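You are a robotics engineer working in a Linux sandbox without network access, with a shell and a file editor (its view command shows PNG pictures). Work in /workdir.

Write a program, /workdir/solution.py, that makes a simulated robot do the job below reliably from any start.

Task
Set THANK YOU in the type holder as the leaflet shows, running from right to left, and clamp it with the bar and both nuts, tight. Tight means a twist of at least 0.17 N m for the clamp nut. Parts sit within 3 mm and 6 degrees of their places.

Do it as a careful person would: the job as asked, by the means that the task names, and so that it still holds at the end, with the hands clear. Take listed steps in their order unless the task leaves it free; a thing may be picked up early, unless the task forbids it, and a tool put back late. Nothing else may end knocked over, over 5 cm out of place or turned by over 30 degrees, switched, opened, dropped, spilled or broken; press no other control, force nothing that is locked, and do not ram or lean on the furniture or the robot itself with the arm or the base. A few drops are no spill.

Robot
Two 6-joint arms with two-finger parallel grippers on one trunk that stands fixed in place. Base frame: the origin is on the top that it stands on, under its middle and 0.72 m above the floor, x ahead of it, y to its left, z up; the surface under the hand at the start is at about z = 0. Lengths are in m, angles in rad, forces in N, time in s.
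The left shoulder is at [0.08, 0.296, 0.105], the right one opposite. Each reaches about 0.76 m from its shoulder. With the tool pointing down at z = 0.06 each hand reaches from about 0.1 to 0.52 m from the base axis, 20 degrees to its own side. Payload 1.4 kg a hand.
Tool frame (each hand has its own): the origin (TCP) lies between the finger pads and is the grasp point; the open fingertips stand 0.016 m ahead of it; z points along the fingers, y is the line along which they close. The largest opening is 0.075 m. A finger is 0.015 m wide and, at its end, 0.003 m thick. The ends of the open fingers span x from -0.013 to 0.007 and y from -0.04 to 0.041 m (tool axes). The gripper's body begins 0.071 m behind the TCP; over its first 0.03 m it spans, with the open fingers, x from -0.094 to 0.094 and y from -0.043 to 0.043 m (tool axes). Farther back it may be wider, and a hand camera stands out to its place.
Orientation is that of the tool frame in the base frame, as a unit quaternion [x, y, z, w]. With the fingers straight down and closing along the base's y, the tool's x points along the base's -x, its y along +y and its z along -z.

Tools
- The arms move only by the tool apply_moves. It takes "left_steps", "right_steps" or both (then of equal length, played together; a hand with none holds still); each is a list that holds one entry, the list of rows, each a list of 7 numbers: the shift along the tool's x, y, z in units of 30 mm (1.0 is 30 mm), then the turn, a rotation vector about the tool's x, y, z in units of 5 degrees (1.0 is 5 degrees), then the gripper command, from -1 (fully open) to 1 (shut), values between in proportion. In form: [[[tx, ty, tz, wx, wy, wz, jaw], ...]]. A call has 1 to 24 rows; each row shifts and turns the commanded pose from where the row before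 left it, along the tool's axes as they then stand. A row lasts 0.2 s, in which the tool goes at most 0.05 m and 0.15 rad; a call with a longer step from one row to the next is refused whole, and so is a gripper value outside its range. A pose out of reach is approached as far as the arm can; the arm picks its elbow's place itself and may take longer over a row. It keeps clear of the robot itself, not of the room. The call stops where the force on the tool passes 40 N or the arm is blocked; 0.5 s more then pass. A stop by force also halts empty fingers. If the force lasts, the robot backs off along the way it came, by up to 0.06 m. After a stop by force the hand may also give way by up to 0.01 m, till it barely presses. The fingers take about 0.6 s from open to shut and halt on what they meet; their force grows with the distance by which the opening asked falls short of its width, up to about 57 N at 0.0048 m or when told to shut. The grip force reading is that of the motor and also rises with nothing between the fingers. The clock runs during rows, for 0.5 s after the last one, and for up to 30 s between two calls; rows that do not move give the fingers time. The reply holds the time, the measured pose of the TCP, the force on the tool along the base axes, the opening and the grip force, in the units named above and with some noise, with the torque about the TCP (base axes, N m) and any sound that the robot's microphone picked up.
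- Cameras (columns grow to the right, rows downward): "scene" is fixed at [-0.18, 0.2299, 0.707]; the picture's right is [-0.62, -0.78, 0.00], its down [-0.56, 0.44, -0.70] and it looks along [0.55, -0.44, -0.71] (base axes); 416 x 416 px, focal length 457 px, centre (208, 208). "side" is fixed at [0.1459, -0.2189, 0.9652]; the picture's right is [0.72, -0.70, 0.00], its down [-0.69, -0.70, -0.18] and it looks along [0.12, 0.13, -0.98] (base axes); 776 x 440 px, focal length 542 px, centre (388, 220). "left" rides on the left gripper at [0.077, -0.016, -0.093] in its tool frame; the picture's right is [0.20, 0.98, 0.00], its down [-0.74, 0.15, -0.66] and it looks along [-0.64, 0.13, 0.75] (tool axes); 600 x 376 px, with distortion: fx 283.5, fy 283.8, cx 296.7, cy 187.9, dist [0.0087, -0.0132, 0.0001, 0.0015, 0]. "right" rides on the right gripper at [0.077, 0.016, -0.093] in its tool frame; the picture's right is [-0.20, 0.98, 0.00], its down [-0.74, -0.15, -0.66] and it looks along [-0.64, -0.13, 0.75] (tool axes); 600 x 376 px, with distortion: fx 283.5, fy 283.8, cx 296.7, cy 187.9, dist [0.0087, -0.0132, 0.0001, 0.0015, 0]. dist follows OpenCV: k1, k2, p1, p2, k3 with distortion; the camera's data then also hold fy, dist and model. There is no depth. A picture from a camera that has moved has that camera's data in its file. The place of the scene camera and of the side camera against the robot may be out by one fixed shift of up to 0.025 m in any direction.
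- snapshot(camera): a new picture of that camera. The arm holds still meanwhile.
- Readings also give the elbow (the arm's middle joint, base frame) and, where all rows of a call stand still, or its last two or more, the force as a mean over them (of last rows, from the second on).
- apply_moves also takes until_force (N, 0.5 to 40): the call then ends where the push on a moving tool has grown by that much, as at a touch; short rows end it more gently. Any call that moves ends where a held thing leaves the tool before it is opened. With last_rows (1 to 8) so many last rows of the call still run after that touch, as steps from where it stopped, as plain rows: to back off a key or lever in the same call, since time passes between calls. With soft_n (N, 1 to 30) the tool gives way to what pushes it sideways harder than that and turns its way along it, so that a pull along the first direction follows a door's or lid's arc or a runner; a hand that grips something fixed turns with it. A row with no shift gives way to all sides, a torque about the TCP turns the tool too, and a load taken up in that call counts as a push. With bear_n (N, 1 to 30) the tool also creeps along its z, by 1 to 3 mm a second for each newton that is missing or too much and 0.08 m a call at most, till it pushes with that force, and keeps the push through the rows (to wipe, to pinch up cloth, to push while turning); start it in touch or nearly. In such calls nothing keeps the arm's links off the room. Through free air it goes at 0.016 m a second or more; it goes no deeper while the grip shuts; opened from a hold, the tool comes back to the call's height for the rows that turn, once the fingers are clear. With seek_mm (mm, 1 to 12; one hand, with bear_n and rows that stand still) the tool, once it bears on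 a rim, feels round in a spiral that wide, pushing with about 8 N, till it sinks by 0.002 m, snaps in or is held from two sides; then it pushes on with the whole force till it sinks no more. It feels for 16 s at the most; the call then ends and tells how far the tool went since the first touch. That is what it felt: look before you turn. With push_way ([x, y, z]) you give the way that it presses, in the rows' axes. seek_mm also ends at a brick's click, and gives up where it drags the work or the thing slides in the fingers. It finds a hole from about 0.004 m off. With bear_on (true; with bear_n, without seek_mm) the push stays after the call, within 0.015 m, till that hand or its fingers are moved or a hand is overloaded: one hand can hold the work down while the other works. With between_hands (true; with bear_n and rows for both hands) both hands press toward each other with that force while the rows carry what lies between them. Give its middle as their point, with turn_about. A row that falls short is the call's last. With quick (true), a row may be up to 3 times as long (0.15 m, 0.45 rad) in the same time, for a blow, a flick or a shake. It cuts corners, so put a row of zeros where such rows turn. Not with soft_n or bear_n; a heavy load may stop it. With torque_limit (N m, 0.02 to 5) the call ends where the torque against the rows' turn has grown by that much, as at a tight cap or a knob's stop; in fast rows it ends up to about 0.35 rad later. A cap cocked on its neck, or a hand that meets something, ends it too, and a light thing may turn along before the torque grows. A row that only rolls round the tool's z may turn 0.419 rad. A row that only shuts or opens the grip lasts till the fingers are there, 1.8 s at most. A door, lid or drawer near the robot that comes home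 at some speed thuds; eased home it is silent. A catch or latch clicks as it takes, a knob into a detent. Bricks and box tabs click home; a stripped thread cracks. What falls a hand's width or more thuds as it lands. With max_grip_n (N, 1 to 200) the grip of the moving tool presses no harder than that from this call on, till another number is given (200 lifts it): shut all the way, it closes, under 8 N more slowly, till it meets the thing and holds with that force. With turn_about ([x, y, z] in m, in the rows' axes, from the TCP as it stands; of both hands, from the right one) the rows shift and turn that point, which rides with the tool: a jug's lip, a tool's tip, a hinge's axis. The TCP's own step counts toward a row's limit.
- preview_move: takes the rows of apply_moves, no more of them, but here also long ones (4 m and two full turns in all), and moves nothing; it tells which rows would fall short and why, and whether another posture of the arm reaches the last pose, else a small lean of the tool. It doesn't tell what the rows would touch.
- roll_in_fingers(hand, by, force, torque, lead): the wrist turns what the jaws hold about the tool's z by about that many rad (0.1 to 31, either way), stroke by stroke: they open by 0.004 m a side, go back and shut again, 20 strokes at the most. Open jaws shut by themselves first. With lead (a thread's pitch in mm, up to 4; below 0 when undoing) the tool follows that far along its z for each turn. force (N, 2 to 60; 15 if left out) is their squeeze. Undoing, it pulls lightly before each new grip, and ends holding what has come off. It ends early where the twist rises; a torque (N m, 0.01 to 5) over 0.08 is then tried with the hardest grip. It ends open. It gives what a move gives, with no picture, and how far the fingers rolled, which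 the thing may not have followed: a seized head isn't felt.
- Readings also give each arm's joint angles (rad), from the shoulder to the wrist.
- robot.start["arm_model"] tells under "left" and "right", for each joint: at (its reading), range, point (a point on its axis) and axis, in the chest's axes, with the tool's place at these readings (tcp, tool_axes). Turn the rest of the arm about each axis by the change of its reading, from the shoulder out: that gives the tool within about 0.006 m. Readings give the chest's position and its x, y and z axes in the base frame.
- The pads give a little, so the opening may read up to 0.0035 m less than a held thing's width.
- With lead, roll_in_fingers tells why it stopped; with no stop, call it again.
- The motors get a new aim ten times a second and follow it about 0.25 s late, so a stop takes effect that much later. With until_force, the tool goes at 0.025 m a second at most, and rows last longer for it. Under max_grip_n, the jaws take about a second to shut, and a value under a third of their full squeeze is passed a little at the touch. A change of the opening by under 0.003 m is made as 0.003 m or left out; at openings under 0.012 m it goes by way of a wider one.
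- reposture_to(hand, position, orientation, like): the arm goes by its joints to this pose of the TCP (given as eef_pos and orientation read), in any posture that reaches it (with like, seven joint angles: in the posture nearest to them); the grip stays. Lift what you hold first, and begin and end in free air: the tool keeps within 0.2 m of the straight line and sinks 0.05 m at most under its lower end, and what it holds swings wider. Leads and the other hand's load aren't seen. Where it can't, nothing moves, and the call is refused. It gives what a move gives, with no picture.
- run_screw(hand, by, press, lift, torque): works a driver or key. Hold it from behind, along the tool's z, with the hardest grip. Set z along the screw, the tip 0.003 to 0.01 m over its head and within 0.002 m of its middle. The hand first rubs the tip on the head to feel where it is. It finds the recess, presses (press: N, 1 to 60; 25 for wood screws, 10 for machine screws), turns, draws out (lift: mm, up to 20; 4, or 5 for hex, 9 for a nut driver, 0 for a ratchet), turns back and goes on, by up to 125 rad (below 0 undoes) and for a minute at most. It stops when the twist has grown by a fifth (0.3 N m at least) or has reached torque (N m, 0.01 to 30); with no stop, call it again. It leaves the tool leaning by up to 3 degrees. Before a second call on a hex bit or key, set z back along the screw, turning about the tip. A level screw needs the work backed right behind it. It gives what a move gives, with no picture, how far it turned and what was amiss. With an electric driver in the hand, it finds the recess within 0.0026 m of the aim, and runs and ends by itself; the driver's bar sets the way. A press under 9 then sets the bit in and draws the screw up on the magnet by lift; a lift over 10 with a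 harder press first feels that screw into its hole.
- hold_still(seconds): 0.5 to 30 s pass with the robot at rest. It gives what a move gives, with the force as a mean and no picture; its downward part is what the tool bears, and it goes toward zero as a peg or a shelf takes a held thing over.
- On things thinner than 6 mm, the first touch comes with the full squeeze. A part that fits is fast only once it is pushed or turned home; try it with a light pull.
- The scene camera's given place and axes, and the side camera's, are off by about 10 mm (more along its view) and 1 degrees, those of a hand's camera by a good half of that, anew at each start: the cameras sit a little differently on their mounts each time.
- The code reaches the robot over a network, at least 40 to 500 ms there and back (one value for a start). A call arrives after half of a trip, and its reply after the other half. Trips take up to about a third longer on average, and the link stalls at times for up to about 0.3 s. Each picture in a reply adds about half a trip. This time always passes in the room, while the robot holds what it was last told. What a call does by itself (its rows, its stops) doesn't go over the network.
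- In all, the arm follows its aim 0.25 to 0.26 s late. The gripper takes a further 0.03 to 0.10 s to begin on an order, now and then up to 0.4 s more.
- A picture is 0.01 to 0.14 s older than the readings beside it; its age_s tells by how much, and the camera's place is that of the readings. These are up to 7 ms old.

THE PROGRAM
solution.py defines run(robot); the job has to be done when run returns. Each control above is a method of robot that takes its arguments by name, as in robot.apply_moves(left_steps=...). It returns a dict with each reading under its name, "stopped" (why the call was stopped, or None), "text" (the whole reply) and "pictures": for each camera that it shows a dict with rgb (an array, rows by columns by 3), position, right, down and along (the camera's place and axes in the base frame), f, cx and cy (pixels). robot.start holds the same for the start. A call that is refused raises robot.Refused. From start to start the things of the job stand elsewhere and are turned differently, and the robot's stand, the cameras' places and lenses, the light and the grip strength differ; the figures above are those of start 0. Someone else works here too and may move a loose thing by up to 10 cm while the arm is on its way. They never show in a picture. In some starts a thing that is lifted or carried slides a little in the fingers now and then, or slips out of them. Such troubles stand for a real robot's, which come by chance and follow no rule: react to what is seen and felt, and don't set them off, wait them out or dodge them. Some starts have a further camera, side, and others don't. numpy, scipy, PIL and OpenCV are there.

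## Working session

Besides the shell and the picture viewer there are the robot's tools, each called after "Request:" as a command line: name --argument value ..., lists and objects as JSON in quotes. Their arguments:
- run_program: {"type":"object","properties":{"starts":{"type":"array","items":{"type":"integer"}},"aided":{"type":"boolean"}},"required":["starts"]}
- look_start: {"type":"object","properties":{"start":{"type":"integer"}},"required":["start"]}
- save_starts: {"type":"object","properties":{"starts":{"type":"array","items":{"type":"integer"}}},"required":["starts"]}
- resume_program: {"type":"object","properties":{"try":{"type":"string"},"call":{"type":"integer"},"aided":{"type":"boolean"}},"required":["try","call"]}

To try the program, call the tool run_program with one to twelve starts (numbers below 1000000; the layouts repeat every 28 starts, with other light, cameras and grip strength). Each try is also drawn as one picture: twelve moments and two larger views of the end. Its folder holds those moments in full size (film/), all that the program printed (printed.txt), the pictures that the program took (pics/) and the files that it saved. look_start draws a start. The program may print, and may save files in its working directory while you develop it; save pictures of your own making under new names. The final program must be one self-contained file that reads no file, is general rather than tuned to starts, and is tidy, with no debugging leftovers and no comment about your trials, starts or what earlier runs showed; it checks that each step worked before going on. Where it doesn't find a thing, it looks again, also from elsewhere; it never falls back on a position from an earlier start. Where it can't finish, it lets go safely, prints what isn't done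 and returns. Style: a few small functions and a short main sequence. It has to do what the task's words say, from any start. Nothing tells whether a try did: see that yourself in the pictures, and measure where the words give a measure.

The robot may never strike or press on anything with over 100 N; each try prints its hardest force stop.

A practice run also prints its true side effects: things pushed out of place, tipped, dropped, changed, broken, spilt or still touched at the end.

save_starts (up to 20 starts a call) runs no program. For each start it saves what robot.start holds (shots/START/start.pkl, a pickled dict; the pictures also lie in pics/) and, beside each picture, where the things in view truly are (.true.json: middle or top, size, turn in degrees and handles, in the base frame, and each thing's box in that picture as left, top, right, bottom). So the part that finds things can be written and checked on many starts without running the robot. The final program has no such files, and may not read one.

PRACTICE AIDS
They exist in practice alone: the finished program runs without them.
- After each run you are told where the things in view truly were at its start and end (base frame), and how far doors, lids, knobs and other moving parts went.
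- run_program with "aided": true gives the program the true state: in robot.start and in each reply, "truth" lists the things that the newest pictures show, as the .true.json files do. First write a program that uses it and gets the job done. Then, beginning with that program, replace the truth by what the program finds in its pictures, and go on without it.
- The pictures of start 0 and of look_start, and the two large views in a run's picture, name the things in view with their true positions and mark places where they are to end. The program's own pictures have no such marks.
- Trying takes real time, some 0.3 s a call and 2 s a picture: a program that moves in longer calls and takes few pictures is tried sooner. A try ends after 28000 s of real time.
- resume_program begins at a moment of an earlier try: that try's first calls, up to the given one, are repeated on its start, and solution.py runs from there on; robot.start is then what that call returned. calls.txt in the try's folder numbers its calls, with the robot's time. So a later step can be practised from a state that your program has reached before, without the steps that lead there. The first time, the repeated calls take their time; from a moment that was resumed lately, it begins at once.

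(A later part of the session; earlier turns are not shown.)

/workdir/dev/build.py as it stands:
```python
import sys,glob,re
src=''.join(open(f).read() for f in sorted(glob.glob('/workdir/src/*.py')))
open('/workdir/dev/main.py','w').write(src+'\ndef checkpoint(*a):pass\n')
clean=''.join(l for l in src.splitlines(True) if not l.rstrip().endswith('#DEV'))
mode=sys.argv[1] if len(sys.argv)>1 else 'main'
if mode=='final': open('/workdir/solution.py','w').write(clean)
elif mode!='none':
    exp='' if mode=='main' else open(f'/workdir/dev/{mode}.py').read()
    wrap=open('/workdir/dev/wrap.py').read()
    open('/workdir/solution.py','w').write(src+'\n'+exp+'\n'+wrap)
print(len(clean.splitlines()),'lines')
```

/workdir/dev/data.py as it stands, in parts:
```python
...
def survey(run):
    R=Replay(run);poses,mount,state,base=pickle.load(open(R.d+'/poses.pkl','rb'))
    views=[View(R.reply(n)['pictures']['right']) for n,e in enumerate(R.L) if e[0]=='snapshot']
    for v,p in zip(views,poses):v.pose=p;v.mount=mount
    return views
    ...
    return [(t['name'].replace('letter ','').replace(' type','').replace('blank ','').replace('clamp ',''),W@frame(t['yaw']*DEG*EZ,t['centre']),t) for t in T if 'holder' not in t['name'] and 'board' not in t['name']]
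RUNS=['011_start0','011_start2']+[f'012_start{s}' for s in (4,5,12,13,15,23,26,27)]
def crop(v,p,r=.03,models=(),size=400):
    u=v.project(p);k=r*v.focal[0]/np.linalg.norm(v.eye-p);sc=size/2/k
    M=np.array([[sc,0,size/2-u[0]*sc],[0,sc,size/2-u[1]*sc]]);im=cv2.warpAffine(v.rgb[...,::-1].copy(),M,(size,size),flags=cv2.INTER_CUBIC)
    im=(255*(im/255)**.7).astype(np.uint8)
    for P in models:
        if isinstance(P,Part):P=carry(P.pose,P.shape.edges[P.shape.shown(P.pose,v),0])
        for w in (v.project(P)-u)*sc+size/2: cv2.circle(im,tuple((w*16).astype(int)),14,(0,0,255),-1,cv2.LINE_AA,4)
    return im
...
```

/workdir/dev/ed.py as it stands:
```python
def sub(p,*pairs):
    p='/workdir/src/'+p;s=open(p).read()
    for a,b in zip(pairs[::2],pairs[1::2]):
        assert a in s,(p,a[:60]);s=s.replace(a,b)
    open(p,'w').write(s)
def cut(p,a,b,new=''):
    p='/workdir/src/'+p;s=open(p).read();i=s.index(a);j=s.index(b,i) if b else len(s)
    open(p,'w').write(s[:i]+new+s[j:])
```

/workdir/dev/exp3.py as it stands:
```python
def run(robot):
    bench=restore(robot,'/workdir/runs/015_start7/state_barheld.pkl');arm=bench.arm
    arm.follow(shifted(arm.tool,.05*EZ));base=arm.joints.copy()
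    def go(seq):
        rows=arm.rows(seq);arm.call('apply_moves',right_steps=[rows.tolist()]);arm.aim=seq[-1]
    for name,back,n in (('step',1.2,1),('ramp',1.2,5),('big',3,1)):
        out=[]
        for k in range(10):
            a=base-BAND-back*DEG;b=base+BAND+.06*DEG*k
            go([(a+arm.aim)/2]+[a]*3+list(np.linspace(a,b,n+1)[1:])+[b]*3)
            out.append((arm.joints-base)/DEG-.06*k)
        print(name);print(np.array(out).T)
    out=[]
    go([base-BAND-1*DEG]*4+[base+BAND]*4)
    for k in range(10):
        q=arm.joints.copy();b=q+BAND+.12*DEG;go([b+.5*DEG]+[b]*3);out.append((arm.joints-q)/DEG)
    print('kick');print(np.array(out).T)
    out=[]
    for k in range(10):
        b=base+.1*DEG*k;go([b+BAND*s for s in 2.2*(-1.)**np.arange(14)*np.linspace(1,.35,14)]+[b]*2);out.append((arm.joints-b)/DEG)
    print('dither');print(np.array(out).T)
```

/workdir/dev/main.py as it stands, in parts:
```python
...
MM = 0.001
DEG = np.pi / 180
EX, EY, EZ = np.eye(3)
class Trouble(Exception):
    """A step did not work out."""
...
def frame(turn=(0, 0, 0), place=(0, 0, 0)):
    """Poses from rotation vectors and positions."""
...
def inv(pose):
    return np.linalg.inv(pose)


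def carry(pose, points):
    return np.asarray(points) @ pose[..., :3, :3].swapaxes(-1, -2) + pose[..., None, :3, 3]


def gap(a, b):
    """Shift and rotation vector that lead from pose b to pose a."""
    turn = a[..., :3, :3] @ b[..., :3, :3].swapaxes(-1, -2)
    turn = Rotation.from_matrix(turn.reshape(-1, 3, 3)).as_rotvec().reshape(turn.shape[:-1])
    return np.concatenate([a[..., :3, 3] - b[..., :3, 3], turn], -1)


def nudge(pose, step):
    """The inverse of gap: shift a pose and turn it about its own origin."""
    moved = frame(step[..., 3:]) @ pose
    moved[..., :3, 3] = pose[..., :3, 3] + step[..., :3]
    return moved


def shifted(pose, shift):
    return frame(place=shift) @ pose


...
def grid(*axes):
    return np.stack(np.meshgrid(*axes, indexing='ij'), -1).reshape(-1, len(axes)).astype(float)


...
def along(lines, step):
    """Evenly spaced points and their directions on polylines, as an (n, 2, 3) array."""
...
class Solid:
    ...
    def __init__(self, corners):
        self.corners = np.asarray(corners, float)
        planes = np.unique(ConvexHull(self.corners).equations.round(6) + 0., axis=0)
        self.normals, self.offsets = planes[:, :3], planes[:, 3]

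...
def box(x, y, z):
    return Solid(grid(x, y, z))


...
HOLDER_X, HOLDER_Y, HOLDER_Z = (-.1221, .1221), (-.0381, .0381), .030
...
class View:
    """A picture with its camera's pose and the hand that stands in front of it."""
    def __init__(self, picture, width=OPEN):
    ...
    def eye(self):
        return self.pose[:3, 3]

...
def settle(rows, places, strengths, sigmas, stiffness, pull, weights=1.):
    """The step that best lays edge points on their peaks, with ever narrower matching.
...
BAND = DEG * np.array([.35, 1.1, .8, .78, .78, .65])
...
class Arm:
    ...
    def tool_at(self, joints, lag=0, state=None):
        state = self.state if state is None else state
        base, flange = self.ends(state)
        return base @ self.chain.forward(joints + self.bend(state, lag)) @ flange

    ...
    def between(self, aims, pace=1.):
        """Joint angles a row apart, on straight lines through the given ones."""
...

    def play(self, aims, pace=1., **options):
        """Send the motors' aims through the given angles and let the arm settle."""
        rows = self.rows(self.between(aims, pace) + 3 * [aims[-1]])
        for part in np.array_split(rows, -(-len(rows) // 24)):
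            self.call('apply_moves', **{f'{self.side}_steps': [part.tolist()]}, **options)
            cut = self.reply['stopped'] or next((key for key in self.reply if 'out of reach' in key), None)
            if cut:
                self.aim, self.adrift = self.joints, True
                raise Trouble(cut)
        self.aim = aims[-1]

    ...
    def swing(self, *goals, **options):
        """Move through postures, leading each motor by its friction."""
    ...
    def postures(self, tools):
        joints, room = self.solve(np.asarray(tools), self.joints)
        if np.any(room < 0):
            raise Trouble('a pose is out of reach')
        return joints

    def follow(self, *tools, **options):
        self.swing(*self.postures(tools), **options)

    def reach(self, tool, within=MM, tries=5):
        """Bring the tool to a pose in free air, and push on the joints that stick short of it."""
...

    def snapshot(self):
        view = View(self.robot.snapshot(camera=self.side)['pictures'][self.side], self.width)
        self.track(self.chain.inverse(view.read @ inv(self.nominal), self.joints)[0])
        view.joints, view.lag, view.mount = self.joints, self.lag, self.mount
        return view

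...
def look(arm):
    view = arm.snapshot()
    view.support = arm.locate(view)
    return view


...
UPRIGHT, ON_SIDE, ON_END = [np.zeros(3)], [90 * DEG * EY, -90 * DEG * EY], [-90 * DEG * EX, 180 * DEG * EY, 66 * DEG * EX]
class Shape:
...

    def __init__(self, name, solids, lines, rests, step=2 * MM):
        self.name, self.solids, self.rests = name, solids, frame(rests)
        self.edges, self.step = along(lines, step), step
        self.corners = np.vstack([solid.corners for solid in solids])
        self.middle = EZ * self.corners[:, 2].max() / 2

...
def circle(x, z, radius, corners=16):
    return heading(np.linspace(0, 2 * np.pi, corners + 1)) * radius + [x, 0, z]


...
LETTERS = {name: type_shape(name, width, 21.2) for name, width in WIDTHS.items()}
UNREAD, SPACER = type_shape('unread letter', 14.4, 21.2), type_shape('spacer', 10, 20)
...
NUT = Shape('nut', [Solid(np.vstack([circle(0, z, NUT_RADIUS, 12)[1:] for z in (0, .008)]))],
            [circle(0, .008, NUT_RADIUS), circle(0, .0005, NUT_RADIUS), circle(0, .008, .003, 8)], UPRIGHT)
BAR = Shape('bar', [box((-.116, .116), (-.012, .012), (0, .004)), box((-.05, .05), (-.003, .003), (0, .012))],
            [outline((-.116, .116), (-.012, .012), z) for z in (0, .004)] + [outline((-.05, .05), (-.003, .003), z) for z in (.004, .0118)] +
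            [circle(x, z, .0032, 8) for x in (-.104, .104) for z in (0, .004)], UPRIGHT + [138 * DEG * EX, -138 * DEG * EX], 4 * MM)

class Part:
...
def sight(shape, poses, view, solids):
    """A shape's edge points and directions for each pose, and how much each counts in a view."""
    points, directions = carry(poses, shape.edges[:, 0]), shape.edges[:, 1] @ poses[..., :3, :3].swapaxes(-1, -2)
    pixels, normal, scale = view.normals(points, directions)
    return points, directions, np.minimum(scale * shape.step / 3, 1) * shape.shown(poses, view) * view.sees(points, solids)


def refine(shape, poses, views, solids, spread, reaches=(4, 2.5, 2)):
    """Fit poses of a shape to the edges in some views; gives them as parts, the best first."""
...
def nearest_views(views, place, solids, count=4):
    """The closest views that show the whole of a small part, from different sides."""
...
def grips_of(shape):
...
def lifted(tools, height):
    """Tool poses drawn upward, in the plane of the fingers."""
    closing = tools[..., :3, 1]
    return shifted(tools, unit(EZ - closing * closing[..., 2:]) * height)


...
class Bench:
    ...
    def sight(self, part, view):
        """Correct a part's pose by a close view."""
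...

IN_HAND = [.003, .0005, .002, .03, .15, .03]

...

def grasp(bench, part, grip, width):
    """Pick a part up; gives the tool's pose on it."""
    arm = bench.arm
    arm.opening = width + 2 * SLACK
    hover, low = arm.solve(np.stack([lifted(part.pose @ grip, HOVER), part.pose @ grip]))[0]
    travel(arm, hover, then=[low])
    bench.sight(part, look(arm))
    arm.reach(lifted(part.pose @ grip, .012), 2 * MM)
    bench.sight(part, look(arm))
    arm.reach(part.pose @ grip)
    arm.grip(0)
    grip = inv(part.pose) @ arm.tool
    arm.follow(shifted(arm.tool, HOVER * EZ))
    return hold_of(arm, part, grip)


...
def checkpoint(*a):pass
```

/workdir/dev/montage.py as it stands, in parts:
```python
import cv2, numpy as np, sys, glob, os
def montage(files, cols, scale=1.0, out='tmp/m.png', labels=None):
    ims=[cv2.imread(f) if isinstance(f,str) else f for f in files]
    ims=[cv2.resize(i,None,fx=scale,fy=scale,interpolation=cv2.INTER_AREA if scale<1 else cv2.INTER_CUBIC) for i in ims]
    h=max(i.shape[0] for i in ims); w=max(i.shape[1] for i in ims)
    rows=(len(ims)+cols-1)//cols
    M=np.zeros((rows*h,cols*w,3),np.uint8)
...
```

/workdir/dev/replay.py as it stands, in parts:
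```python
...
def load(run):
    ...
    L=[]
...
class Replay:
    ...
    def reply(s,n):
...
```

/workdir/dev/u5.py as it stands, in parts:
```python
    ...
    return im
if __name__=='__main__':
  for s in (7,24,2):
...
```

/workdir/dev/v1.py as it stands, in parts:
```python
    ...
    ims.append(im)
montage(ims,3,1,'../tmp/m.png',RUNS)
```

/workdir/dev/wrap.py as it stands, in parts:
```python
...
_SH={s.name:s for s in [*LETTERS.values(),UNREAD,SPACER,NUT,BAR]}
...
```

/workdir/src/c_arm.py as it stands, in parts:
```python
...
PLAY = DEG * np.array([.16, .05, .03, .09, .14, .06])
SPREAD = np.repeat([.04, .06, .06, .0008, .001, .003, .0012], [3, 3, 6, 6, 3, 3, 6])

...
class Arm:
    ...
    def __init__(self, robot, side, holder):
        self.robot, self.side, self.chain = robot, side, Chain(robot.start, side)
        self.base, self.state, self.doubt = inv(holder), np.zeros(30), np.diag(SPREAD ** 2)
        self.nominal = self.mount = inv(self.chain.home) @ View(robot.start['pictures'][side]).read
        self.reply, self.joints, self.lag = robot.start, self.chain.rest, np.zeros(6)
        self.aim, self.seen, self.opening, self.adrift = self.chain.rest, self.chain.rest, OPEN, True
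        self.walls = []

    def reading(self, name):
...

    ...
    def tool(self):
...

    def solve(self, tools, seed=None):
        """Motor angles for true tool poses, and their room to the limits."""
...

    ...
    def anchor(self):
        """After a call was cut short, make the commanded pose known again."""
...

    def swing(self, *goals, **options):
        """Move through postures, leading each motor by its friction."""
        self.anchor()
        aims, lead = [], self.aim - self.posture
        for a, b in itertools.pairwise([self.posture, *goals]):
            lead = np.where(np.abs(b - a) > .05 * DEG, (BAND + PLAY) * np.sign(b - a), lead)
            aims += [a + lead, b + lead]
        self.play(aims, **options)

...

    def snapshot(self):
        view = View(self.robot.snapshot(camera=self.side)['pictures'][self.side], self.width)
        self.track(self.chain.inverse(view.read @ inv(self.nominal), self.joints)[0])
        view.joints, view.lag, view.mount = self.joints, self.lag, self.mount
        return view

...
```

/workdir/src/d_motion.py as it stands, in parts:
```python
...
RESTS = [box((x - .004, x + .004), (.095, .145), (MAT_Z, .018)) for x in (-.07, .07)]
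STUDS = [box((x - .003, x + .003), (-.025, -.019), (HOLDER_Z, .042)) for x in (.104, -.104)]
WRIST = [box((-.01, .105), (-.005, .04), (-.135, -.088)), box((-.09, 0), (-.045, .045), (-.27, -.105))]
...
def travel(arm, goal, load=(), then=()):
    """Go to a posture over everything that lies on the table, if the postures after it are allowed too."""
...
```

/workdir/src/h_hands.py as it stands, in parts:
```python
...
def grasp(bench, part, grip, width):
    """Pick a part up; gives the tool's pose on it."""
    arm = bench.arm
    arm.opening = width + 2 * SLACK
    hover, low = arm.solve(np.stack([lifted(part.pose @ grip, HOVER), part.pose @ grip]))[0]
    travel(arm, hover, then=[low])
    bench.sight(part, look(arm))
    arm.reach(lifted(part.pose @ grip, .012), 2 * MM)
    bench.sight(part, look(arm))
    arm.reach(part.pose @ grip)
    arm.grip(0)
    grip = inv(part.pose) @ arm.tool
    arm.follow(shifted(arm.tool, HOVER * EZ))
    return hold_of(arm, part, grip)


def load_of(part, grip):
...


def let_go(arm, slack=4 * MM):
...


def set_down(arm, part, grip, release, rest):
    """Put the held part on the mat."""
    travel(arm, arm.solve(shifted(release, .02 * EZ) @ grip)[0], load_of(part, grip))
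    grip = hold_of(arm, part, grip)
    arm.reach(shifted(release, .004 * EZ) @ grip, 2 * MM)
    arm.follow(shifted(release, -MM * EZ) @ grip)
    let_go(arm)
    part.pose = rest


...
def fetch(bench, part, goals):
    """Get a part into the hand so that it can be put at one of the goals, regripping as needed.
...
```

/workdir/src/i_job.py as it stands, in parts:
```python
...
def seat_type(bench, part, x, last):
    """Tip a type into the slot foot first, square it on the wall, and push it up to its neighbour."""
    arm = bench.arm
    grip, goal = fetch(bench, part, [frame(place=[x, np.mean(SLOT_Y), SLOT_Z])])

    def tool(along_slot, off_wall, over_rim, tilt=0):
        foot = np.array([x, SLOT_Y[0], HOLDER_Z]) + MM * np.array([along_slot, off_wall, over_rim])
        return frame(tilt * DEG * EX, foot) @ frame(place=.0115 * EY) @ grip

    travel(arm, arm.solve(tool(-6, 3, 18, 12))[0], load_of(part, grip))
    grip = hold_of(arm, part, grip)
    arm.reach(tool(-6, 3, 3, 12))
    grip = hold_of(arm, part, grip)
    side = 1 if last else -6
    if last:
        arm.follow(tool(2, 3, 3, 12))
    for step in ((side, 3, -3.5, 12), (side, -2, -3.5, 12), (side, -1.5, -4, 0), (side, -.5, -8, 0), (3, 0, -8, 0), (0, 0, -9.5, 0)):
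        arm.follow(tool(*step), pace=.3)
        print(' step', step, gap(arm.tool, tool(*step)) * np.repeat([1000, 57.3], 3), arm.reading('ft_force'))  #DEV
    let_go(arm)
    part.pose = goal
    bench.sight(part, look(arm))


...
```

Request:
resume_program --try "015_start7" --call 502

```text
start 7: the program ran to its end; ended at 837 s after 2 calls; force stops 0; side effects: type bar is still touched; picture: runs/017_start7/film.png
truly, at the start (base frame, m): type holder middle [0.311, -0.113, 0.025], turned -45.0 degrees; blank spacer middle [0.101, -0.121, 0.01], turned -80.0 degrees; letter t type middle [0.512, -0.29, 0.02], turned 174.0 degrees; letter h type middle [0.203, 0.019, 0.02], turned -45.0 degrees; letter a type middle [0.401, -0.263, 0.02], turned -45.0 degrees; letter n type middle [0.451, -0.151, 0.02], turned -25.0 degrees; letter k type middle [0.168, 0.055, 0.02], turned -45.0 degrees; blank spacer middle [0.21, 0.097, 0.018], turned -45.0 degrees; letter y type middle [0.461, -0.322, 0.02], turned 92.0 degrees; letter o type middle [0.161, -0.023, 0.02], turned -45.0 degrees; letter u type middle [0.265, 0.048, 0.02], turned 44.0 degrees; blank spacer middle [0.433, -0.214, 0.018], turned 15.0 degrees; clamp bar middle [0.396, -0.028, 0.024], turned -45.0 degrees; clamp nut middle [0.312, 0.148, 0.004], turned -36.0 degrees; clamp nut middle [0.503, -0.087, 0.012], turned -99.0 degrees; foil type project board middle [0.343, -0.081, 0.009], turned -45.0 degrees
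truly, at the end (base frame, m): type holder middle [0.311, -0.113, 0.025], turned -45.0 degrees; blank spacer middle [0.3, -0.106, 0.03], turned -45.0 degrees; letter t type middle [0.35, -0.156, 0.032], turned -45.0 degrees; letter h type middle [0.341, -0.146, 0.032], turned -45.0 degrees; letter a type middle [0.33, -0.135, 0.032], turned -45.0 degrees; letter n type middle [0.319, -0.124, 0.032], turned -45.0 degrees; letter k type middle [0.309, -0.114, 0.032], turned -45.0 degrees; blank spacer middle [0.262, -0.067, 0.03], turned -44.0 degrees; letter y type middle [0.292, -0.097, 0.032], turned -45.0 degrees; letter o type middle [0.281, -0.087, 0.032], turned -45.0 degrees; letter u type middle [0.27, -0.076, 0.032], turned -45.0 degrees; blank spacer middle [0.358, -0.164, 0.03], turned -45.0 degrees; clamp bar middle [0.297, -0.133, 0.1], turned -45.0 degrees; clamp nut middle [0.312, 0.148, 0.004], turned -36.0 degrees; clamp nut middle [0.503, -0.087, 0.012], turned -99.0 degrees; foil type project board middle [0.343, -0.081, 0.009], turned -45.0 degrees
seq[-1]
                       ~~~~~~~~^^^^^^^^^^^^^^^^^^^^^^^^^^^^^^^^^^^^^^^^^^^
  File "solution.py", line 464, in call
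    self.reply = getattr(self.robot, name)(**arguments)
                 ~~~~~~~~~~~~~~~~~~~~~~~~~^^^^^^^^^^^^^
  File "solution.py", line 1323, in call
    try: r=getattr(s._r,name)(**kw)
           ~~~~~~~~~~~~~~~~~~^^^^^^
           ~~~~~~~~~~~~^^
Refused: row 5 steps farther than a row can; nothing moved
real 2 cpu 0 | Refused: row 5 steps farther than a row can; nothing moved
```

```bash
cd /workdir && cat runs/017_start7/out.txt | sed 's/^\[[0-9]*\]//' | cut -c1-200
```

```text
Traceback (most recent call last):
  File "solution.py", line 1339, in run
    try: _run(lg)
         ~~~~^^^^
  File "solution.py", line 1299, in run
    go([(a+arm.aim)/2]+[a]*3+list(np.linspace(a,b,n+1)[1:])+[b]*3)
    ~~^^^^^^^^^^^^^^^^^^^^^^^^^^^^^^^^^^^^^^^^^^^^^^^^^^^^^^^^^^^^
  File "solution.py", line 1294, in go
    rows=arm.rows(seq);arm.call('apply_moves',right_steps=[rows.tolist()]);arm.aim=seq[-1]
                       ~~~~~~~~^^^^^^^^^^^^^^^^^^^^^^^^^^^^^^^^^^^^^^^^^^^
  File "solution.py", line 464, in call
    self.reply = getattr(self.robot, name)(**arguments)
                 ~~~~~~~~~~~~~~~~~~~~~~~~~^^^^^^^^^^^^^
  File "solution.py", line 1323, in call
    try: r=getattr(s._r,name)(**kw)
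           ~~~~~~~~~~~~~~~~~~^^^^^^
Refused: row 5 steps farther than a row can; nothing moved
```

```bash
cd /workdir && sed -i "s/    def go(seq):/    def go(seq):\n        seq=[np.where([1,0,0,1,1,1],s,arm.aim) for s in seq]/; s/right_steps=\[rows.tolist()\])/right_steps=[rows.tolist()],quick=bool(np.linalg.norm(rows[:,3:6],axis=1).max()>1.7))/; s/np.array(out).T)/np.array(out).T[[0,3,4,5]])/g" dev/exp3.py && python3 dev/build.py exp3
```

```text
1281 lines
```

Request:
resume_program --try "015_start7" --call 502

```text
start 7: the program ran to its end; ended at 969 s after 52 calls; force stops 0; side effects: type bar is still touched; picture: runs/018_start7/film.png
truly, at the start (base frame, m): type holder middle [0.311, -0.113, 0.025], turned -45.0 degrees; blank spacer middle [0.101, -0.121, 0.01], turned -80.0 degrees; letter t type middle [0.512, -0.29, 0.02], turned 174.0 degrees; letter h type middle [0.203, 0.019, 0.02], turned -45.0 degrees; letter a type middle [0.401, -0.263, 0.02], turned -45.0 degrees; letter n type middle [0.451, -0.151, 0.02], turned -25.0 degrees; letter k type middle [0.168, 0.055, 0.02], turned -45.0 degrees; blank spacer middle [0.21, 0.097, 0.018], turned -45.0 degrees; letter y type middle [0.461, -0.322, 0.02], turned 92.0 degrees; letter o type middle [0.161, -0.023, 0.02], turned -45.0 degrees; letter u type middle [0.265, 0.048, 0.02], turned 44.0 degrees; blank spacer middle [0.433, -0.214, 0.018], turned 15.0 degrees; clamp bar middle [0.396, -0.028, 0.024], turned -45.0 degrees; clamp nut middle [0.312, 0.148, 0.004], turned -36.0 degrees; clamp nut middle [0.503, -0.087, 0.012], turned -99.0 degrees; foil type project board middle [0.343, -0.081, 0.009], turned -45.0 degrees
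truly, at the end (base frame, m): type holder middle [0.311, -0.113, 0.025], turned -45.0 degrees; blank spacer middle [0.3, -0.106, 0.03], turned -45.0 degrees; letter t type middle [0.35, -0.156, 0.032], turned -45.0 degrees; letter h type middle [0.341, -0.146, 0.032], turned -45.0 degrees; letter a type middle [0.33, -0.135, 0.032], turned -45.0 degrees; letter n type middle [0.319, -0.124, 0.032], turned -45.0 degrees; letter k type middle [0.309, -0.114, 0.032], turned -45.0 degrees; blank spacer middle [0.262, -0.067, 0.03], turned -44.0 degrees; letter y type middle [0.292, -0.097, 0.032], turned -45.0 degrees; letter o type middle [0.281, -0.087, 0.032], turned -45.0 degrees; letter u type middle [0.27, -0.076, 0.032], turned -45.0 degrees; blank spacer middle [0.358, -0.164, 0.03], turned -45.0 degrees; clamp bar middle [0.296, -0.134, 0.104], turned -46.0 degrees; clamp nut middle [0.312, 0.148, 0.004], turned -36.0 degrees; clamp nut middle [0.503, -0.087, 0.012], turned -99.0 degrees; foil type project board middle [0.343, -0.081, 0.009], turned -45.0 degrees
real 104 cpu 1 |  [ 0.11  0.01  0.09 -0.01 -0.11  0.02  0.03 -0.01  0.   -0.1 ]]
```

```bash
cd /workdir && cat runs/018_start7/out.txt | sed 's/^\[[0-9]*\]//' | cut -c1-200
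```

```text
 step
 [[-0.17 -0.23 -0.12 -0.18 -0.24 -0.3  -0.36 -0.42 -0.37 -0.14]
 [ 0.    0.23  0.28 -0.18  0.16 -0.01 -0.07 -0.19  0.15  0.15]
 [-0.92 -0.75 -0.64 -0.7  -0.64 -0.82 -0.76 -0.82 -0.77 -0.83]
 [-0.11 -0.06 -0.12 -0.07  0.16 -0.07 -0.07 -0.13 -0.37 -0.02]]
 ramp
 [[-0.4  -0.46 -0.52 -0.35 -0.53 -0.3  -0.65 -0.48 -0.25 -0.31]
 [ 0.23  0.17  0.4   0.34  0.39  0.22  0.16  0.38  0.15 -0.02]
 [-0.92 -0.86 -0.69 -0.98 -1.04 -0.59 -1.05 -0.94 -1.   -0.71]
 [ 0.   -0.17 -0.12 -0.07 -0.24 -0.07 -0.36 -0.31 -0.25 -0.02]]
 big
 [[ 0.   -0.06 -0.18 -0.07 -0.01 -0.19 -0.42 -0.31 -0.25  0.09]
 [ 0.63  0.46  0.57  0.22  0.16  0.22  0.04 -0.02 -0.19 -0.14]
 [-0.8  -0.75 -0.92 -0.87 -0.76 -0.87 -0.93 -0.94 -0.88 -0.65]
 [ 0.23  0.05 -0.01  0.11  0.28  0.1  -0.13 -0.13  0.04  0.38]]
 kick
 [[0.17 0.11 0.   0.   0.   0.   0.   0.   0.   0.  ]
 [0.34 0.29 0.52 0.46 0.52 0.52 0.17 0.23 0.17 0.34]
 [0.   0.   0.   0.   0.   0.   0.   0.11 0.   0.  ]
 [0.4  0.17 0.29 0.11 0.11 0.17 0.11 0.23 0.17 0.23]]
 dither
 [[-0.29 -0.39 -0.49 -0.47 -0.46 -0.5  -0.37 -0.36 -0.4  -0.5 ]
 [ 0.52  0.42  0.32  0.22  0.12  0.19  0.32  0.22  0.29  0.19]
 [-0.8  -0.79 -0.77 -0.7  -0.69 -0.67 -0.71 -0.7  -0.69 -0.67]
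 [ 0.11  0.01  0.09 -0.01 -0.11  0.02  0.03 -0.01  0.   -0.1 ]]
```

```bash
cd /workdir/dev && cat > w5.py <<'E'
from data import *
import io,contextlib
_pk=pickle;_SH={s.name:s for s in [*LETTERS.values(),UNREAD,SPACER,NUT,BAR]}
def restore(robot,path):
    class U(_pk.Unpickler):
        def persistent_load(s,k): return robot if k=='robot' else _SH.get(k) or globals()[k]
    return U(open(path,'rb')).load()
if __name__=='__main__':
  R=Replay('015_start7');bench=restore(R,R.d+'/state_barheld.pkl');arm=bench.arm
  grip,goal=pickle.load(open(R.d+'/grip.pkl','rb'));ims=[]
  for n in (44,52,61,114):
    v=View(R.reply(n)['pictures']['right'],.0054);v.pose=v.mount=arm.mount
    c=carry(inv(grip),[[.05*np.sign(grip[0,0]),0,.01]])[0]
    ims.append(crop(v,c,.016,[],300))
  ims.append(crop(v,c,.016,[Part(BAR,inv(grip))],300))
  views=survey('011_start2')
  for x in (.104,-.104,.05):
    c=np.array([x,.12,.022]);vs=nearest_views(views,c,[],1);ims+=[crop(vs[0],c,.016,m,300) for m in ([],[Part(BAR,frame(place=[0,.12,.018]))])]
  montage(ims[:8]+ims[9:],5,1,'../tmp/m.png')
E
python3 w5.py
```

```text
(no output)
```

View /workdir/tmp/m.png

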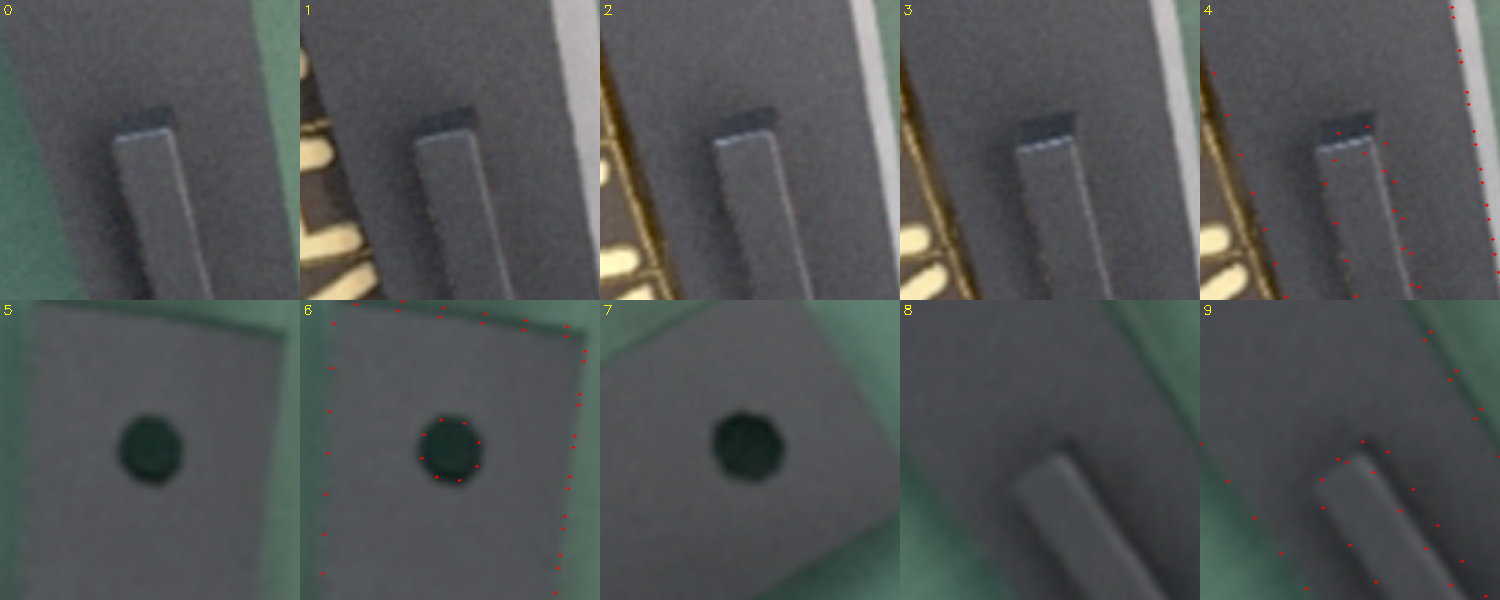

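```bash
cd /workdir/dev && python3 - <<'E'
from ed import *
sub('e_parts.py',"""    def __init__(self, name, solids, lines, rests, step=2 * MM):
        self.name, self.solids, self.rests = name, solids, frame(rests)
        self.edges, self.step = along(lines, step), step
""","""    def __init__(self, name, solids, lines, rests, step=2 * MM, marks=()):
        self.name, self.solids, self.rests = name, solids, frame(rests)
        self.edges, self.step = np.vstack([along(lines, step), *[along([line], .6 * MM) for line in marks]]), step
""","""[circle(x, z, .0032, 8) for x in (-.104, .104) for z in (0, .004)], UPRIGHT + [138 * DEG * EX, -138 * DEG * EX], 4 * MM)""",
"""[circle(x, z, .0034, 8) for x in (-.104, .104) for z in (0, .004)], UPRIGHT + [138 * DEG * EX, -138 * DEG * EX], 4 * MM,
            [[(x, -.0025, z), (x, .0025, z)] for x in (-.05, .05) for z in (.004, .0118)])""")
cut('h_hands.py',"IN_HAND =","def grasp(",'''FIRM = np.array([1, .5, .5, 20, 10, 20]) * MM
SLID = np.array([3, .5, 2, 30, 150, 30]) * MM


def hold_of(arm, part, grip):
    """Look at the held part; gives the tool's pose on it, allowing for a slide in the fingers."""
    view = copy.copy(look(arm))
    view.pose = view.mount
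    slides = np.zeros((35, 6))
    slides[:, [0, 4]] = grid(np.arange(-3, 4) * .002, [0, -.12, .12, -.3, .3])
    firm = refine(part.shape, inv(grip)[None], [view], [], FIRM * (1 if part.shape is BAR else [1, 1, 1, 1, 4, 1]), (3, 2))[0]
    slid = refine(part.shape, nudge(np.tile(inv(grip), (35, 1, 1)), slides), [view], [], SLID, (5, 3, 2))[0]
    found = slid if slid.score > 1.15 * firm.score + 1 else firm
    print('hold', part.shape.name, gap(found.pose, inv(grip)) * np.repeat([1000, 57.3], 3), round(firm.score), round(slid.score), round(found.support, 2), arm.width)  #DEV
    if arm.width < 2 * MM or found.support < .35:
        raise Trouble(f'the {part.shape.name} is not in the hand')
    return inv(found.pose)


''')
sub('c_arm.py',"""    def play(self, aims, pace=1., **options):
        \"\"\"Send the motors' aims through the given angles and let the arm settle.\"\"\"
        rows = self.rows(self.between(aims, pace) + 3 * [aims[-1]])
""","""    def play(self, aims, pace=1., **options):
        \"\"\"Send the motors' aims through the given angles and let the arm settle.\"\"\"
        rows = self.rows(self.between(aims, pace) + 3 * [aims[-1]])
""")
E
python3 build.py none; cat > w6.py <<'E'
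from w5 import *
import main
R=Replay('015_start7');bench=restore(R,R.d+'/state_barheld.pkl');arm=bench.arm
grip,goal=pickle.load(open(R.d+'/grip.pkl','rb'))
g0=grips_of(BAR)[0];g=g0[np.argmin([np.abs(a-grip).sum() for a in g0])]
for n in [i for i,e in enumerate(R.L) if e[0]=='snapshot' and i>=44]:
    v=View(R.reply(n)['pictures']['right'],.0054);v.mount=arm.mount;main.look=lambda a:v
    with contextlib.redirect_stdout(io.StringIO()) as f:g=hold_of(arm,bench.parts[0],g)
    print(n,gap(inv(g),np.diag([1.,-1,-1,1]))*np.repeat([1000,57.3],3),f.getvalue()[-20:-1])
pickle.dump((g,goal),open('../tmp/grip.pkl','wb'))
E
python3 w6.py
```

```text
1285 lines
44 [ 1.38  0.04 21.41  0.05  0.08 -0.02] ] 60 61 0.81 0.0054
47 [ 1.45 -0.05 21.31  0.93  0.25 -0.04] ] 51 52 0.75 0.0054
52 [ 1.33 -0.03 21.16  1.18  0.19  0.1 ] ] 53 54 0.75 0.0054
61 [ 1.36  0.   21.    1.27  0.31 -0.  ] ] 54 55 0.77 0.0054
63 [ 1.4  -0.06 21.11  1.16  0.39  0.08] ] 56 57 0.78 0.0054
71 [ 1.36  0.01 21.02  0.95  0.5   0.03] ] 51 55 0.75 0.0054
73 [ 1.44 -0.05 20.93  1.25  0.71  0.08] ] 51 53 0.75 0.0054
81 [ 1.38 -0.04 20.75  1.33  1.03  0.15] ] 57 57 0.79 0.0054
83 [ 1.5  -0.   20.75  1.16  1.26  0.14] ] 56 56 0.78 0.0054
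92 [ 1.5   0.02 20.79  1.31  1.38  0.05] ] 53 54 0.76 0.0054
94 [ 1.56 -0.01 20.8   1.44  1.49  0.09] ] 57 57 0.78 0.0054
103 [ 1.55 -0.03 20.79  1.58  1.54  0.09] ] 57 56 0.79 0.0054
105 [ 1.51 -0.03 20.78  1.73  1.59  0.09] ] 54 54 0.76 0.0054
114 [ 1.47  0.   20.75  1.57  1.72  0.05] ] 52 53 0.74 0.0054
```

```bash
cd /workdir && cat > dev/exp3.py <<'E'
def run(robot):
    bench=restore(robot,'/workdir/runs/015_start7/state_barheld.pkl');arm=bench.arm;bar=bench.parts[0]
    _,goal=_pk.load(open('/workdir/runs/015_start7/grip.pkl','rb'))
    grip=inv(nudge(np.diag([1.,-1,-1,1]),np.array([.00136,0,.0212,.01,.002,.0008])))
    at=lambda z,x=0,y=0:shifted(goal,MM*np.array([x,y,z]))@grip
    holes=lambda t=None:(carry((arm.tool if t is None else t)@inv(grip),[[.104,0,0],[-.104,0,0]])-carry(goal,[[.104,0,0],[-.104,0,0]])).ravel()*1000
    J2=np.eye(6)[1];bias=np.zeros(6)
    def shake(b):
        seq=[b+BAND*s*[1,0,-1,1,1,1] for s in (-1.)**np.arange(10)*np.linspace(1.6,.5,10)]
        arm.play(seq+[b])
    def j2(q,z):
        slope=(arm.tool_at(q+1e-4*J2)-arm.tool_at(q))[2,3]/1e-4
        return z*MM/slope
    arm.reach(at(17),2*MM)
    for k,(x,y) in enumerate([(0,0),(0,0),(0,0),(.6,0),(-.6,0),(0,.6),(0,-.6),(1.2,0),(-1.2,0),(0,1.2),(0,-1.2),(0,0)]):
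        q=arm.postures(at(12,x,y));up=q+J2*j2(q,4)
        arm.swing(up)
        for i in range(3):
            b=up+bias;b[1]=arm.aim[1];shake(b);e=(up-arm.posture)*(1-J2);bias+=e
            if i and np.abs(e).max()<.12*DEG:break
        v=look(arm);e=(up-arm.posture)*(1-J2)
        pred=holes(arm.tool_at(arm.posture*(1-J2)+q*J2))
        a=arm.aim.copy();a[1]=q[1]+j2(q,-6)+(BAND[1]-.3*DEG)*np.sign(j2(q,-1));arm.play([a],pace=.1)
        r=holes();look(arm)
        print('PECK',(x,y),i,'pred',pred[[0,1,4]],'read',r,'seen',holes())
        if holes()[[2,5]].max()<10 and k<4:
            for d in ((4,0),(-4,0),(0,4),(0,-4)):
                arm.follow(at(6,*d));look(arm);print('   push',d,holes())
            arm.follow(at(6))
        arm.follow(at(17))
E
python3 dev/build.py exp3
```

```text
1285 lines
```

Request:
resume_program --try "015_start7" --call 502

```text
start 7: the program ran to its end; ended at 1068 s after 119 calls; force stops 0; side effects: type bar is still touched; picture: runs/019_start7/film.png
truly, at the start (base frame, m): type holder middle [0.311, -0.113, 0.025], turned -45.0 degrees; blank spacer middle [0.101, -0.121, 0.01], turned -80.0 degrees; letter t type middle [0.512, -0.29, 0.02], turned 174.0 degrees; letter h type middle [0.203, 0.019, 0.02], turned -45.0 degrees; letter a type middle [0.401, -0.263, 0.02], turned -45.0 degrees; letter n type middle [0.451, -0.151, 0.02], turned -25.0 degrees; letter k type middle [0.168, 0.055, 0.02], turned -45.0 degrees; blank spacer middle [0.21, 0.097, 0.018], turned -45.0 degrees; letter y type middle [0.461, -0.322, 0.02], turned 92.0 degrees; letter o type middle [0.161, -0.023, 0.02], turned -45.0 degrees; letter u type middle [0.265, 0.048, 0.02], turned 44.0 degrees; blank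 spacer middle [0.433, -0.214, 0.018], turned 15.0 degrees; clamp bar middle [0.396, -0.028, 0.024], turned -45.0 degrees; clamp nut middle [0.312, 0.148, 0.004], turned -36.0 degrees; clamp nut middle [0.503, -0.087, 0.012], turned -99.0 degrees; foil type project board middle [0.343, -0.081, 0.009], turned -45.0 degrees
truly, at the end (base frame, m): type holder middle [0.311, -0.113, 0.025], turned -45.0 degrees; blank spacer middle [0.3, -0.106, 0.03], turned -45.0 degrees; letter t type middle [0.35, -0.156, 0.032], turned -45.0 degrees; letter h type middle [0.341, -0.146, 0.032], turned -45.0 degrees; letter a type middle [0.33, -0.135, 0.032], turned -45.0 degrees; letter n type middle [0.319, -0.124, 0.032], turned -45.0 degrees; letter k type middle [0.308, -0.114, 0.032], turned -45.0 degrees; blank spacer middle [0.261, -0.067, 0.03], turned -45.0 degrees; letter y type middle [0.292, -0.097, 0.032], turned -45.0 degrees; letter o type middle [0.281, -0.087, 0.032], turned -45.0 degrees; letter u type middle [0.27, -0.076, 0.032], turned -45.0 degrees; blank spacer middle [0.358, -0.164, 0.03], turned -45.0 degrees; clamp bar middle [0.294, -0.13, 0.05], turned -45.0 degrees; clamp nut middle [0.312, 0.148, 0.004], turned -36.0 degrees; clamp nut middle [0.503, -0.087, 0.012], turned -99.0 degrees; foil type project board middle [0.343, -0.081, 0.009], turned -45.0 degrees
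real 344 cpu 5 | [118] PECK (0, 0) 2 pred [-0.25 -1.22 -1.72] read [ 0.29 -1.02  5.6   0.29 -1.61  4.36] seen [ 0.11 -0.24  5.9   0.11 -0.9   4.79]
```

```bash
cd /workdir && grep -v miss runs/019_start7/out.txt | sed 's/^\[[0-9]*\]//' | cut -c1-200
```

```text
 PECK (0, 0) 2 pred [-2.16 -0.88 -1.15] read [-2.4  -0.26 10.8  -2.4  -0.71 11.92] seen [-2.39 -0.54 11.3  -2.38 -0.87 12.44]
 PECK (0, 0) 2 pred [-0.42  1.44  1.21] read [-0.64  1.79 12.68 -0.64  1.13 12.49] seen [-0.38  1.89 13.18 -0.38  1.46 12.98]
 PECK (0, 0) 2 pred [-0.09  0.9   0.19] read [-0.3  -0.17  5.02 -0.3  -1.06  4.24] seen [-0.19  0.16  5.17 -0.19 -0.73  4.29]
    push (4, 0) [ 0.47 -0.23  0.53  0.49 -0.22  3.35]
    push (-4, 0) [-0.39 -0.29  4.76 -0.37 -0.62  1.82]
    push (0, 4) [-0.31 -0.18  0.28 -0.3   0.22  0.88]
    push (0, -4) [ 0.03 -0.3   1.75  0.03 -0.65  1.83]
 PECK (0.6, 0) 2 pred [ 0.37 -0.4  -0.39] read [ 0.52 -1.28  3.9   0.52 -1.58  3.79] seen [ 0.39 -0.21  4.53  0.39 -0.8   4.45]
    push (4, 0) [ 1.16  0.03  1.66  1.16 -0.54  2.74]
    push (-4, 0) [-0.61 -0.21  4.07 -0.6  -0.56  1.88]
    push (0, 4) [-0.06 -0.23  1.01 -0.06  0.46  1.44]
    push (0, -4) [-0.03 -0.36  3.39 -0.03 -0.68  3.52]
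 PECK (-0.6, 0) 2 pred [-0.82 -0.69 -0.66] read [-0.2  -0.95  6.07 -0.2  -1.55  5.21] seen [-0.07 -0.21  6.81 -0.07 -0.77  5.9 ]
 PECK (0, 0.6) 2 pred [0.25 1.19 0.09] read [ 0.27 -0.51  5.45  0.27 -1.21  5.7 ] seen [ 0.15 -0.09  5.78  0.15 -0.88  6.08]
 PECK (0, -0.6) 2 pred [0.6  0.14 0.95] read [ 0.66 -0.67  6.36  0.66 -0.16  6.47] seen [ 0.6  -0.27  6.65  0.6   0.18  6.76]
 PECK (1.2, 0) 2 pred [ 2.09 -0.1   0.55] read [ 2.15 -0.06 11.87  2.15  0.57 11.51] seen [ 2.2   0.1  12.2   2.21  0.68 11.89]
 PECK (-1.2, 0) 2 pred [-1.82 -1.07 -1.57] read [-1.67 -0.34 11.65 -1.66 -1.28 11.31] seen [-1.72 -0.45 12.02 -1.72 -1.26 11.79]
 PECK (0, 1.2) 2 pred [-0.06  3.15  2.2 ] read [-0.02  3.76 13.76 -0.01  2.82 12.78] seen [-0.05  3.56 13.7  -0.04  2.56 12.71]
 PECK (0, -1.2) 2 pred [ 0.53  0.07 -0.12] read [ 0.07 -0.53  6.61  0.07 -1.11  5.97] seen [ 0.27 -0.2   7.17  0.27 -0.63  6.5 ]
 PECK (0, 0) 2 pred [-0.25 -1.22 -1.72] read [ 0.29 -1.02  5.6   0.29 -1.61  4.36] seen [ 0.11 -0.24  5.9   0.11 -0.9   4.79]
```

```bash
cd /workdir/dev
python3 - <<'E'
from ed import *
cut('c_arm.py',"    def swing(self","    def snapshot(self)",'''    def swing(self, *goals, free=True, **options):
        """Move through postures, leading each motor by its friction; moves in free air tell how much that is."""
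        self.anchor()
        aims, lead = [], self.aim - self.posture
        for a, b in itertools.pairwise([self.posture, *goals]):
            ways = np.array([a - b, b - a]) > .05 * DEG
            lead = np.select(ways, self.leads, lead)
            aims += [a + lead, b + lead]
        self.play(aims, **options)
        if free:
            lesson = (.25 * ways + .2 * ways.any(0)) * np.clip(b - self.posture, -.8 * DEG, .8 * DEG)
            self.leads = np.clip(LEADS + .98 * (self.leads - LEADS) + lesson, LEADS - 1.3 * DEG, LEADS + 1.3 * DEG)

    def postures(self, tools):
        joints, room = self.solve(np.asarray(tools), self.joints)
        if np.any(room < 0):
            raise Trouble('a pose is out of reach')
        return joints

    def follow(self, *tools):
        """Go gently through tool poses at which the hand may touch something."""
        self.swing(*self.postures(tools), free=False, pace=.3)

    def slopes(self, posture):
        """How the tool moves with each joint."""
        return gap(self.tool_at(posture + 1e-5 * np.eye(6)), self.tool_at(posture)) / 1e-5

    def reach(self, tool, leeway, tries=5):
        """Bring the tool near a pose in free air. The joints jerk, so as few as possible do the correcting."""
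        self.swing(self.postures(tool))
        for _ in range(tries):
            print('  miss', gap(self.tool, tool) * np.repeat([1000, 57.3], 3))  #DEV
            miss = gap(tool, self.tool) / leeway
            if np.linalg.norm(miss) < 1:
                break
            slopes = self.slopes(self.posture) / leeway * SOME_JOINTS[..., None]
            steps = np.linalg.solve(slopes @ slopes.swapaxes(1, 2) + np.eye(6) / (3 * DEG) ** 2, slopes @ miss[:, None])
            left = ((miss - (steps * slopes).sum(1)) ** 2).sum(1) + ((slopes * JERK) ** 2).sum((1, 2))
            self.swing(self.posture + steps[left.argmin(), :, 0])

''')
sub('c_arm.py',"SPREAD = np.repeat([.04","LEADS, JERK = np.outer([-1, 1], BAND + PLAY), .2 * DEG\nSOME_JOINTS = grid(*[(0, 1)] * 6)[1:]\nSPREAD = np.repeat([.04",
"        self.walls = []\n","        self.leads, self.walls = LEADS, []\n")
sub('h_hands.py',"arm.reach(lifted(part.pose @ grip, .012), 2 * MM)","arm.reach(lifted(part.pose @ grip, .012), ROUGHLY)",
"    arm.reach(part.pose @ grip)\n","    arm.reach(part.pose @ grip, CLOSELY)\n","arm.reach(shifted(release, .004 * EZ) @ grip, 2 * MM)","arm.reach(shifted(release, .005 * EZ) @ grip, ROUGHLY)",
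"FIRM = ","ROUGHLY, CLOSELY = MM * np.array([[2.5, 2.5, 3, 30, 30, 30], [1.2, 1.2, 1, 25, 25, 25]])\nFIRM = ")
sub('i_job.py',"arm.reach(tool(-6, 3, 3, 12))","arm.reach(tool(-6, 3, 3, 12), CLOSELY)","arm.follow(tool(*step), pace=.3)","arm.follow(tool(*step))",
"def run(robot):",'''def peck(arm, entry, leeway, depth):
    """Hover over the tool pose at which a hole meets its stud, then sink on the shoulder alone, which keeps the aim."""
    posture = arm.postures(entry)
    rise = np.eye(6)[1] / arm.slopes(posture)[1, 2]
    arm.reach(arm.tool_at(posture + .004 * rise), leeway, 8)
    arm.swing(arm.posture + (entry[2, 3] - depth - arm.tool[2, 3]) * rise, free=False, pace=.1)


def lay_bar(bench, bar):
    """Lower the bar over both studs."""
    arm = bench.arm
    grip, goal = fetch(bench, bar, frame(np.outer([0, np.pi], EZ), [0, STUD_Y, HOLDER_Z]))
    travel(arm, arm.solve(shifted(goal, .03 * EZ) @ grip)[0], load_of(bar, grip))
    for _ in range(12):
        arm.follow(shifted(goal, .018 * EZ) @ grip)
        seen = hold_of(arm, bar, grip)
        peck(arm, shifted(goal, .012 * EZ) @ seen, MM * np.array([.8, .8, 2.5, 20, 10, 7]), .007)
        holes = carry(arm.tool @ inv(seen), [[.104, 0, 0], [-.104, 0, 0]])
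        print('holes', (holes - carry(goal, [[.104, 0, 0], [-.104, 0, 0]])).ravel() * 1000)  #DEV
        if holes[:, 2].max() < STUD_Z - .003:
            break
    else:
        raise Trouble('the bar does not go over the studs')
    arm.follow(shifted(goal, -MM * EZ) @ seen)
    let_go(arm, 3 * MM)
    bar.pose = goal
    bench.sight(bar, look(arm))


def run(robot):''')
sub('d_motion.py',"STUDS = [box((x - .003, x + .003), (-.025, -.019), (HOLDER_Z, .042)) for x in (.104, -.104)]",
"STUD_X, STUD_Y, STUD_Z = (.104, -.104), -.022, .042\nSTUDS = [box((x - .003, x + .003), (STUD_Y - .003, STUD_Y + .003), (HOLDER_Z, STUD_Z)) for x in STUD_X]")
E
cat > exp3.py <<'E'
def show(p): return gap(p,np.eye(4))*np.repeat([1000,57.3],3)
def extra(r): return {k:v for k,v in r.items() if not k.startswith(('left_','right_','chest')) and k not in('text','pictures')}
def run(robot):
    bench=restore(robot,'/workdir/runs/015_start7/state_types.pkl');arm=bench.arm;bar=bench.parts[0];arm.leads=LEADS
    lay_bar(bench,bar)
    checkpoint(bench,'bar')
    nut=[p for p in bench.parts if p.shape is NUT][0]
    grip,goal=fetch(bench,nut,frame(np.outer(np.arange(0,360,15)*DEG,EZ),[.104,STUD_Y,STUD_Z]))
    travel(arm,arm.solve(shifted(goal,.02*EZ)@grip)[0],load_of(nut,grip))
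    at=lambda:((arm.tool@inv(grip))[:3,3]-goal[:3,3])*1000
    grip=hold_of(arm,nut,grip)
    checkpoint(bench,'nutheld');_pk.dump((grip,goal),open('grip.pkl','wb'))
    for k in range(6):
        arm.follow(shifted(goal,.007*EZ)@grip);grip=hold_of(arm,nut,grip)
        peck(arm,goal@grip,MM*np.array([.7,.7,2.5,15,15,100]),.006);a=at();look(arm)
        print('PECK',a,at(),arm.reading('ft_force'),extra(arm.reply))
E
python3 build.py exp3
```

```text
1327 lines
```

Request:
resume_program --try "015_start7" --call 481

```text
start 7: the program ran to its end; ended at 858 s after 32 calls; force stops 0; side effects: none; picture: runs/020_start7/film.png
truly, at the start (base frame, m): type holder middle [0.311, -0.113, 0.025], turned -45.0 degrees; blank spacer middle [0.101, -0.121, 0.01], turned -80.0 degrees; letter t type middle [0.512, -0.29, 0.02], turned 174.0 degrees; letter h type middle [0.203, 0.019, 0.02], turned -45.0 degrees; letter a type middle [0.401, -0.263, 0.02], turned -45.0 degrees; letter n type middle [0.451, -0.151, 0.02], turned -25.0 degrees; letter k type middle [0.168, 0.055, 0.02], turned -45.0 degrees; blank spacer middle [0.21, 0.097, 0.018], turned -45.0 degrees; letter y type middle [0.461, -0.322, 0.02], turned 92.0 degrees; letter o type middle [0.161, -0.023, 0.02], turned -45.0 degrees; letter u type middle [0.265, 0.048, 0.02], turned 44.0 degrees; blank spacer middle [0.433, -0.214, 0.018], turned 15.0 degrees; clamp bar middle [0.396, -0.028, 0.024], turned -45.0 degrees; clamp nut middle [0.312, 0.148, 0.004], turned -36.0 degrees; clamp nut middle [0.503, -0.087, 0.012], turned -99.0 degrees; foil type project board middle [0.343, -0.081, 0.009], turned -45.0 degrees
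truly, at the end (base frame, m): type holder middle [0.311, -0.113, 0.025], turned -45.0 degrees; blank spacer middle [0.3, -0.105, 0.03], turned -45.0 degrees; letter t type middle [0.35, -0.156, 0.032], turned -45.0 degrees; letter h type middle [0.341, -0.146, 0.032], turned -45.0 degrees; letter a type middle [0.33, -0.135, 0.032], turned -45.0 degrees; letter n type middle [0.319, -0.124, 0.032], turned -45.0 degrees; letter k type middle [0.309, -0.114, 0.032], turned -45.0 degrees; blank spacer middle [0.262, -0.067, 0.03], turned -44.0 degrees; letter y type middle [0.292, -0.097, 0.032], turned -45.0 degrees; letter o type middle [0.281, -0.087, 0.032], turned -45.0 degrees; letter u type middle [0.27, -0.076, 0.032], turned -45.0 degrees; blank spacer middle [0.358, -0.164, 0.03], turned -45.0 degrees; clamp bar middle [0.296, -0.129, 0.036], turned -45.0 degrees; clamp nut middle [0.312, 0.148, 0.004], turned -36.0 degrees; clamp nut middle [0.503, -0.087, 0.012], turned -99.0 degrees; foil type project board middle [0.343, -0.081, 0.009], turned -45.0 degrees
Traceback (most recent call last):
  File "solution.py", line 1381, in run
    try: _run(lg)
         ~~~~^^^^
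  File "solution.py", line 1344, in run
    grip,goal=fetch(bench,nut,frame(np.outer(np.arange(0,360,15)*DEG,EZ),[.104,STUD_Y,STUD_Z]))
              ~~~~~^^^^^^^^^^^^^^^^^^^^^^^^^^^^^^^^^^^^^^^^^^^^^^^^^^^^^^^^^^^^^^^^^^^^^^^^^^^^
  File "solution.py", line 1250, in fetch
    raise Trouble(f'there is no way to grip the {shape.name}')
<run_path>.Trouble: there is no way to grip the nut
real 71 cpu 4 | <run_path>.Trouble: there is no way to grip the nut
```

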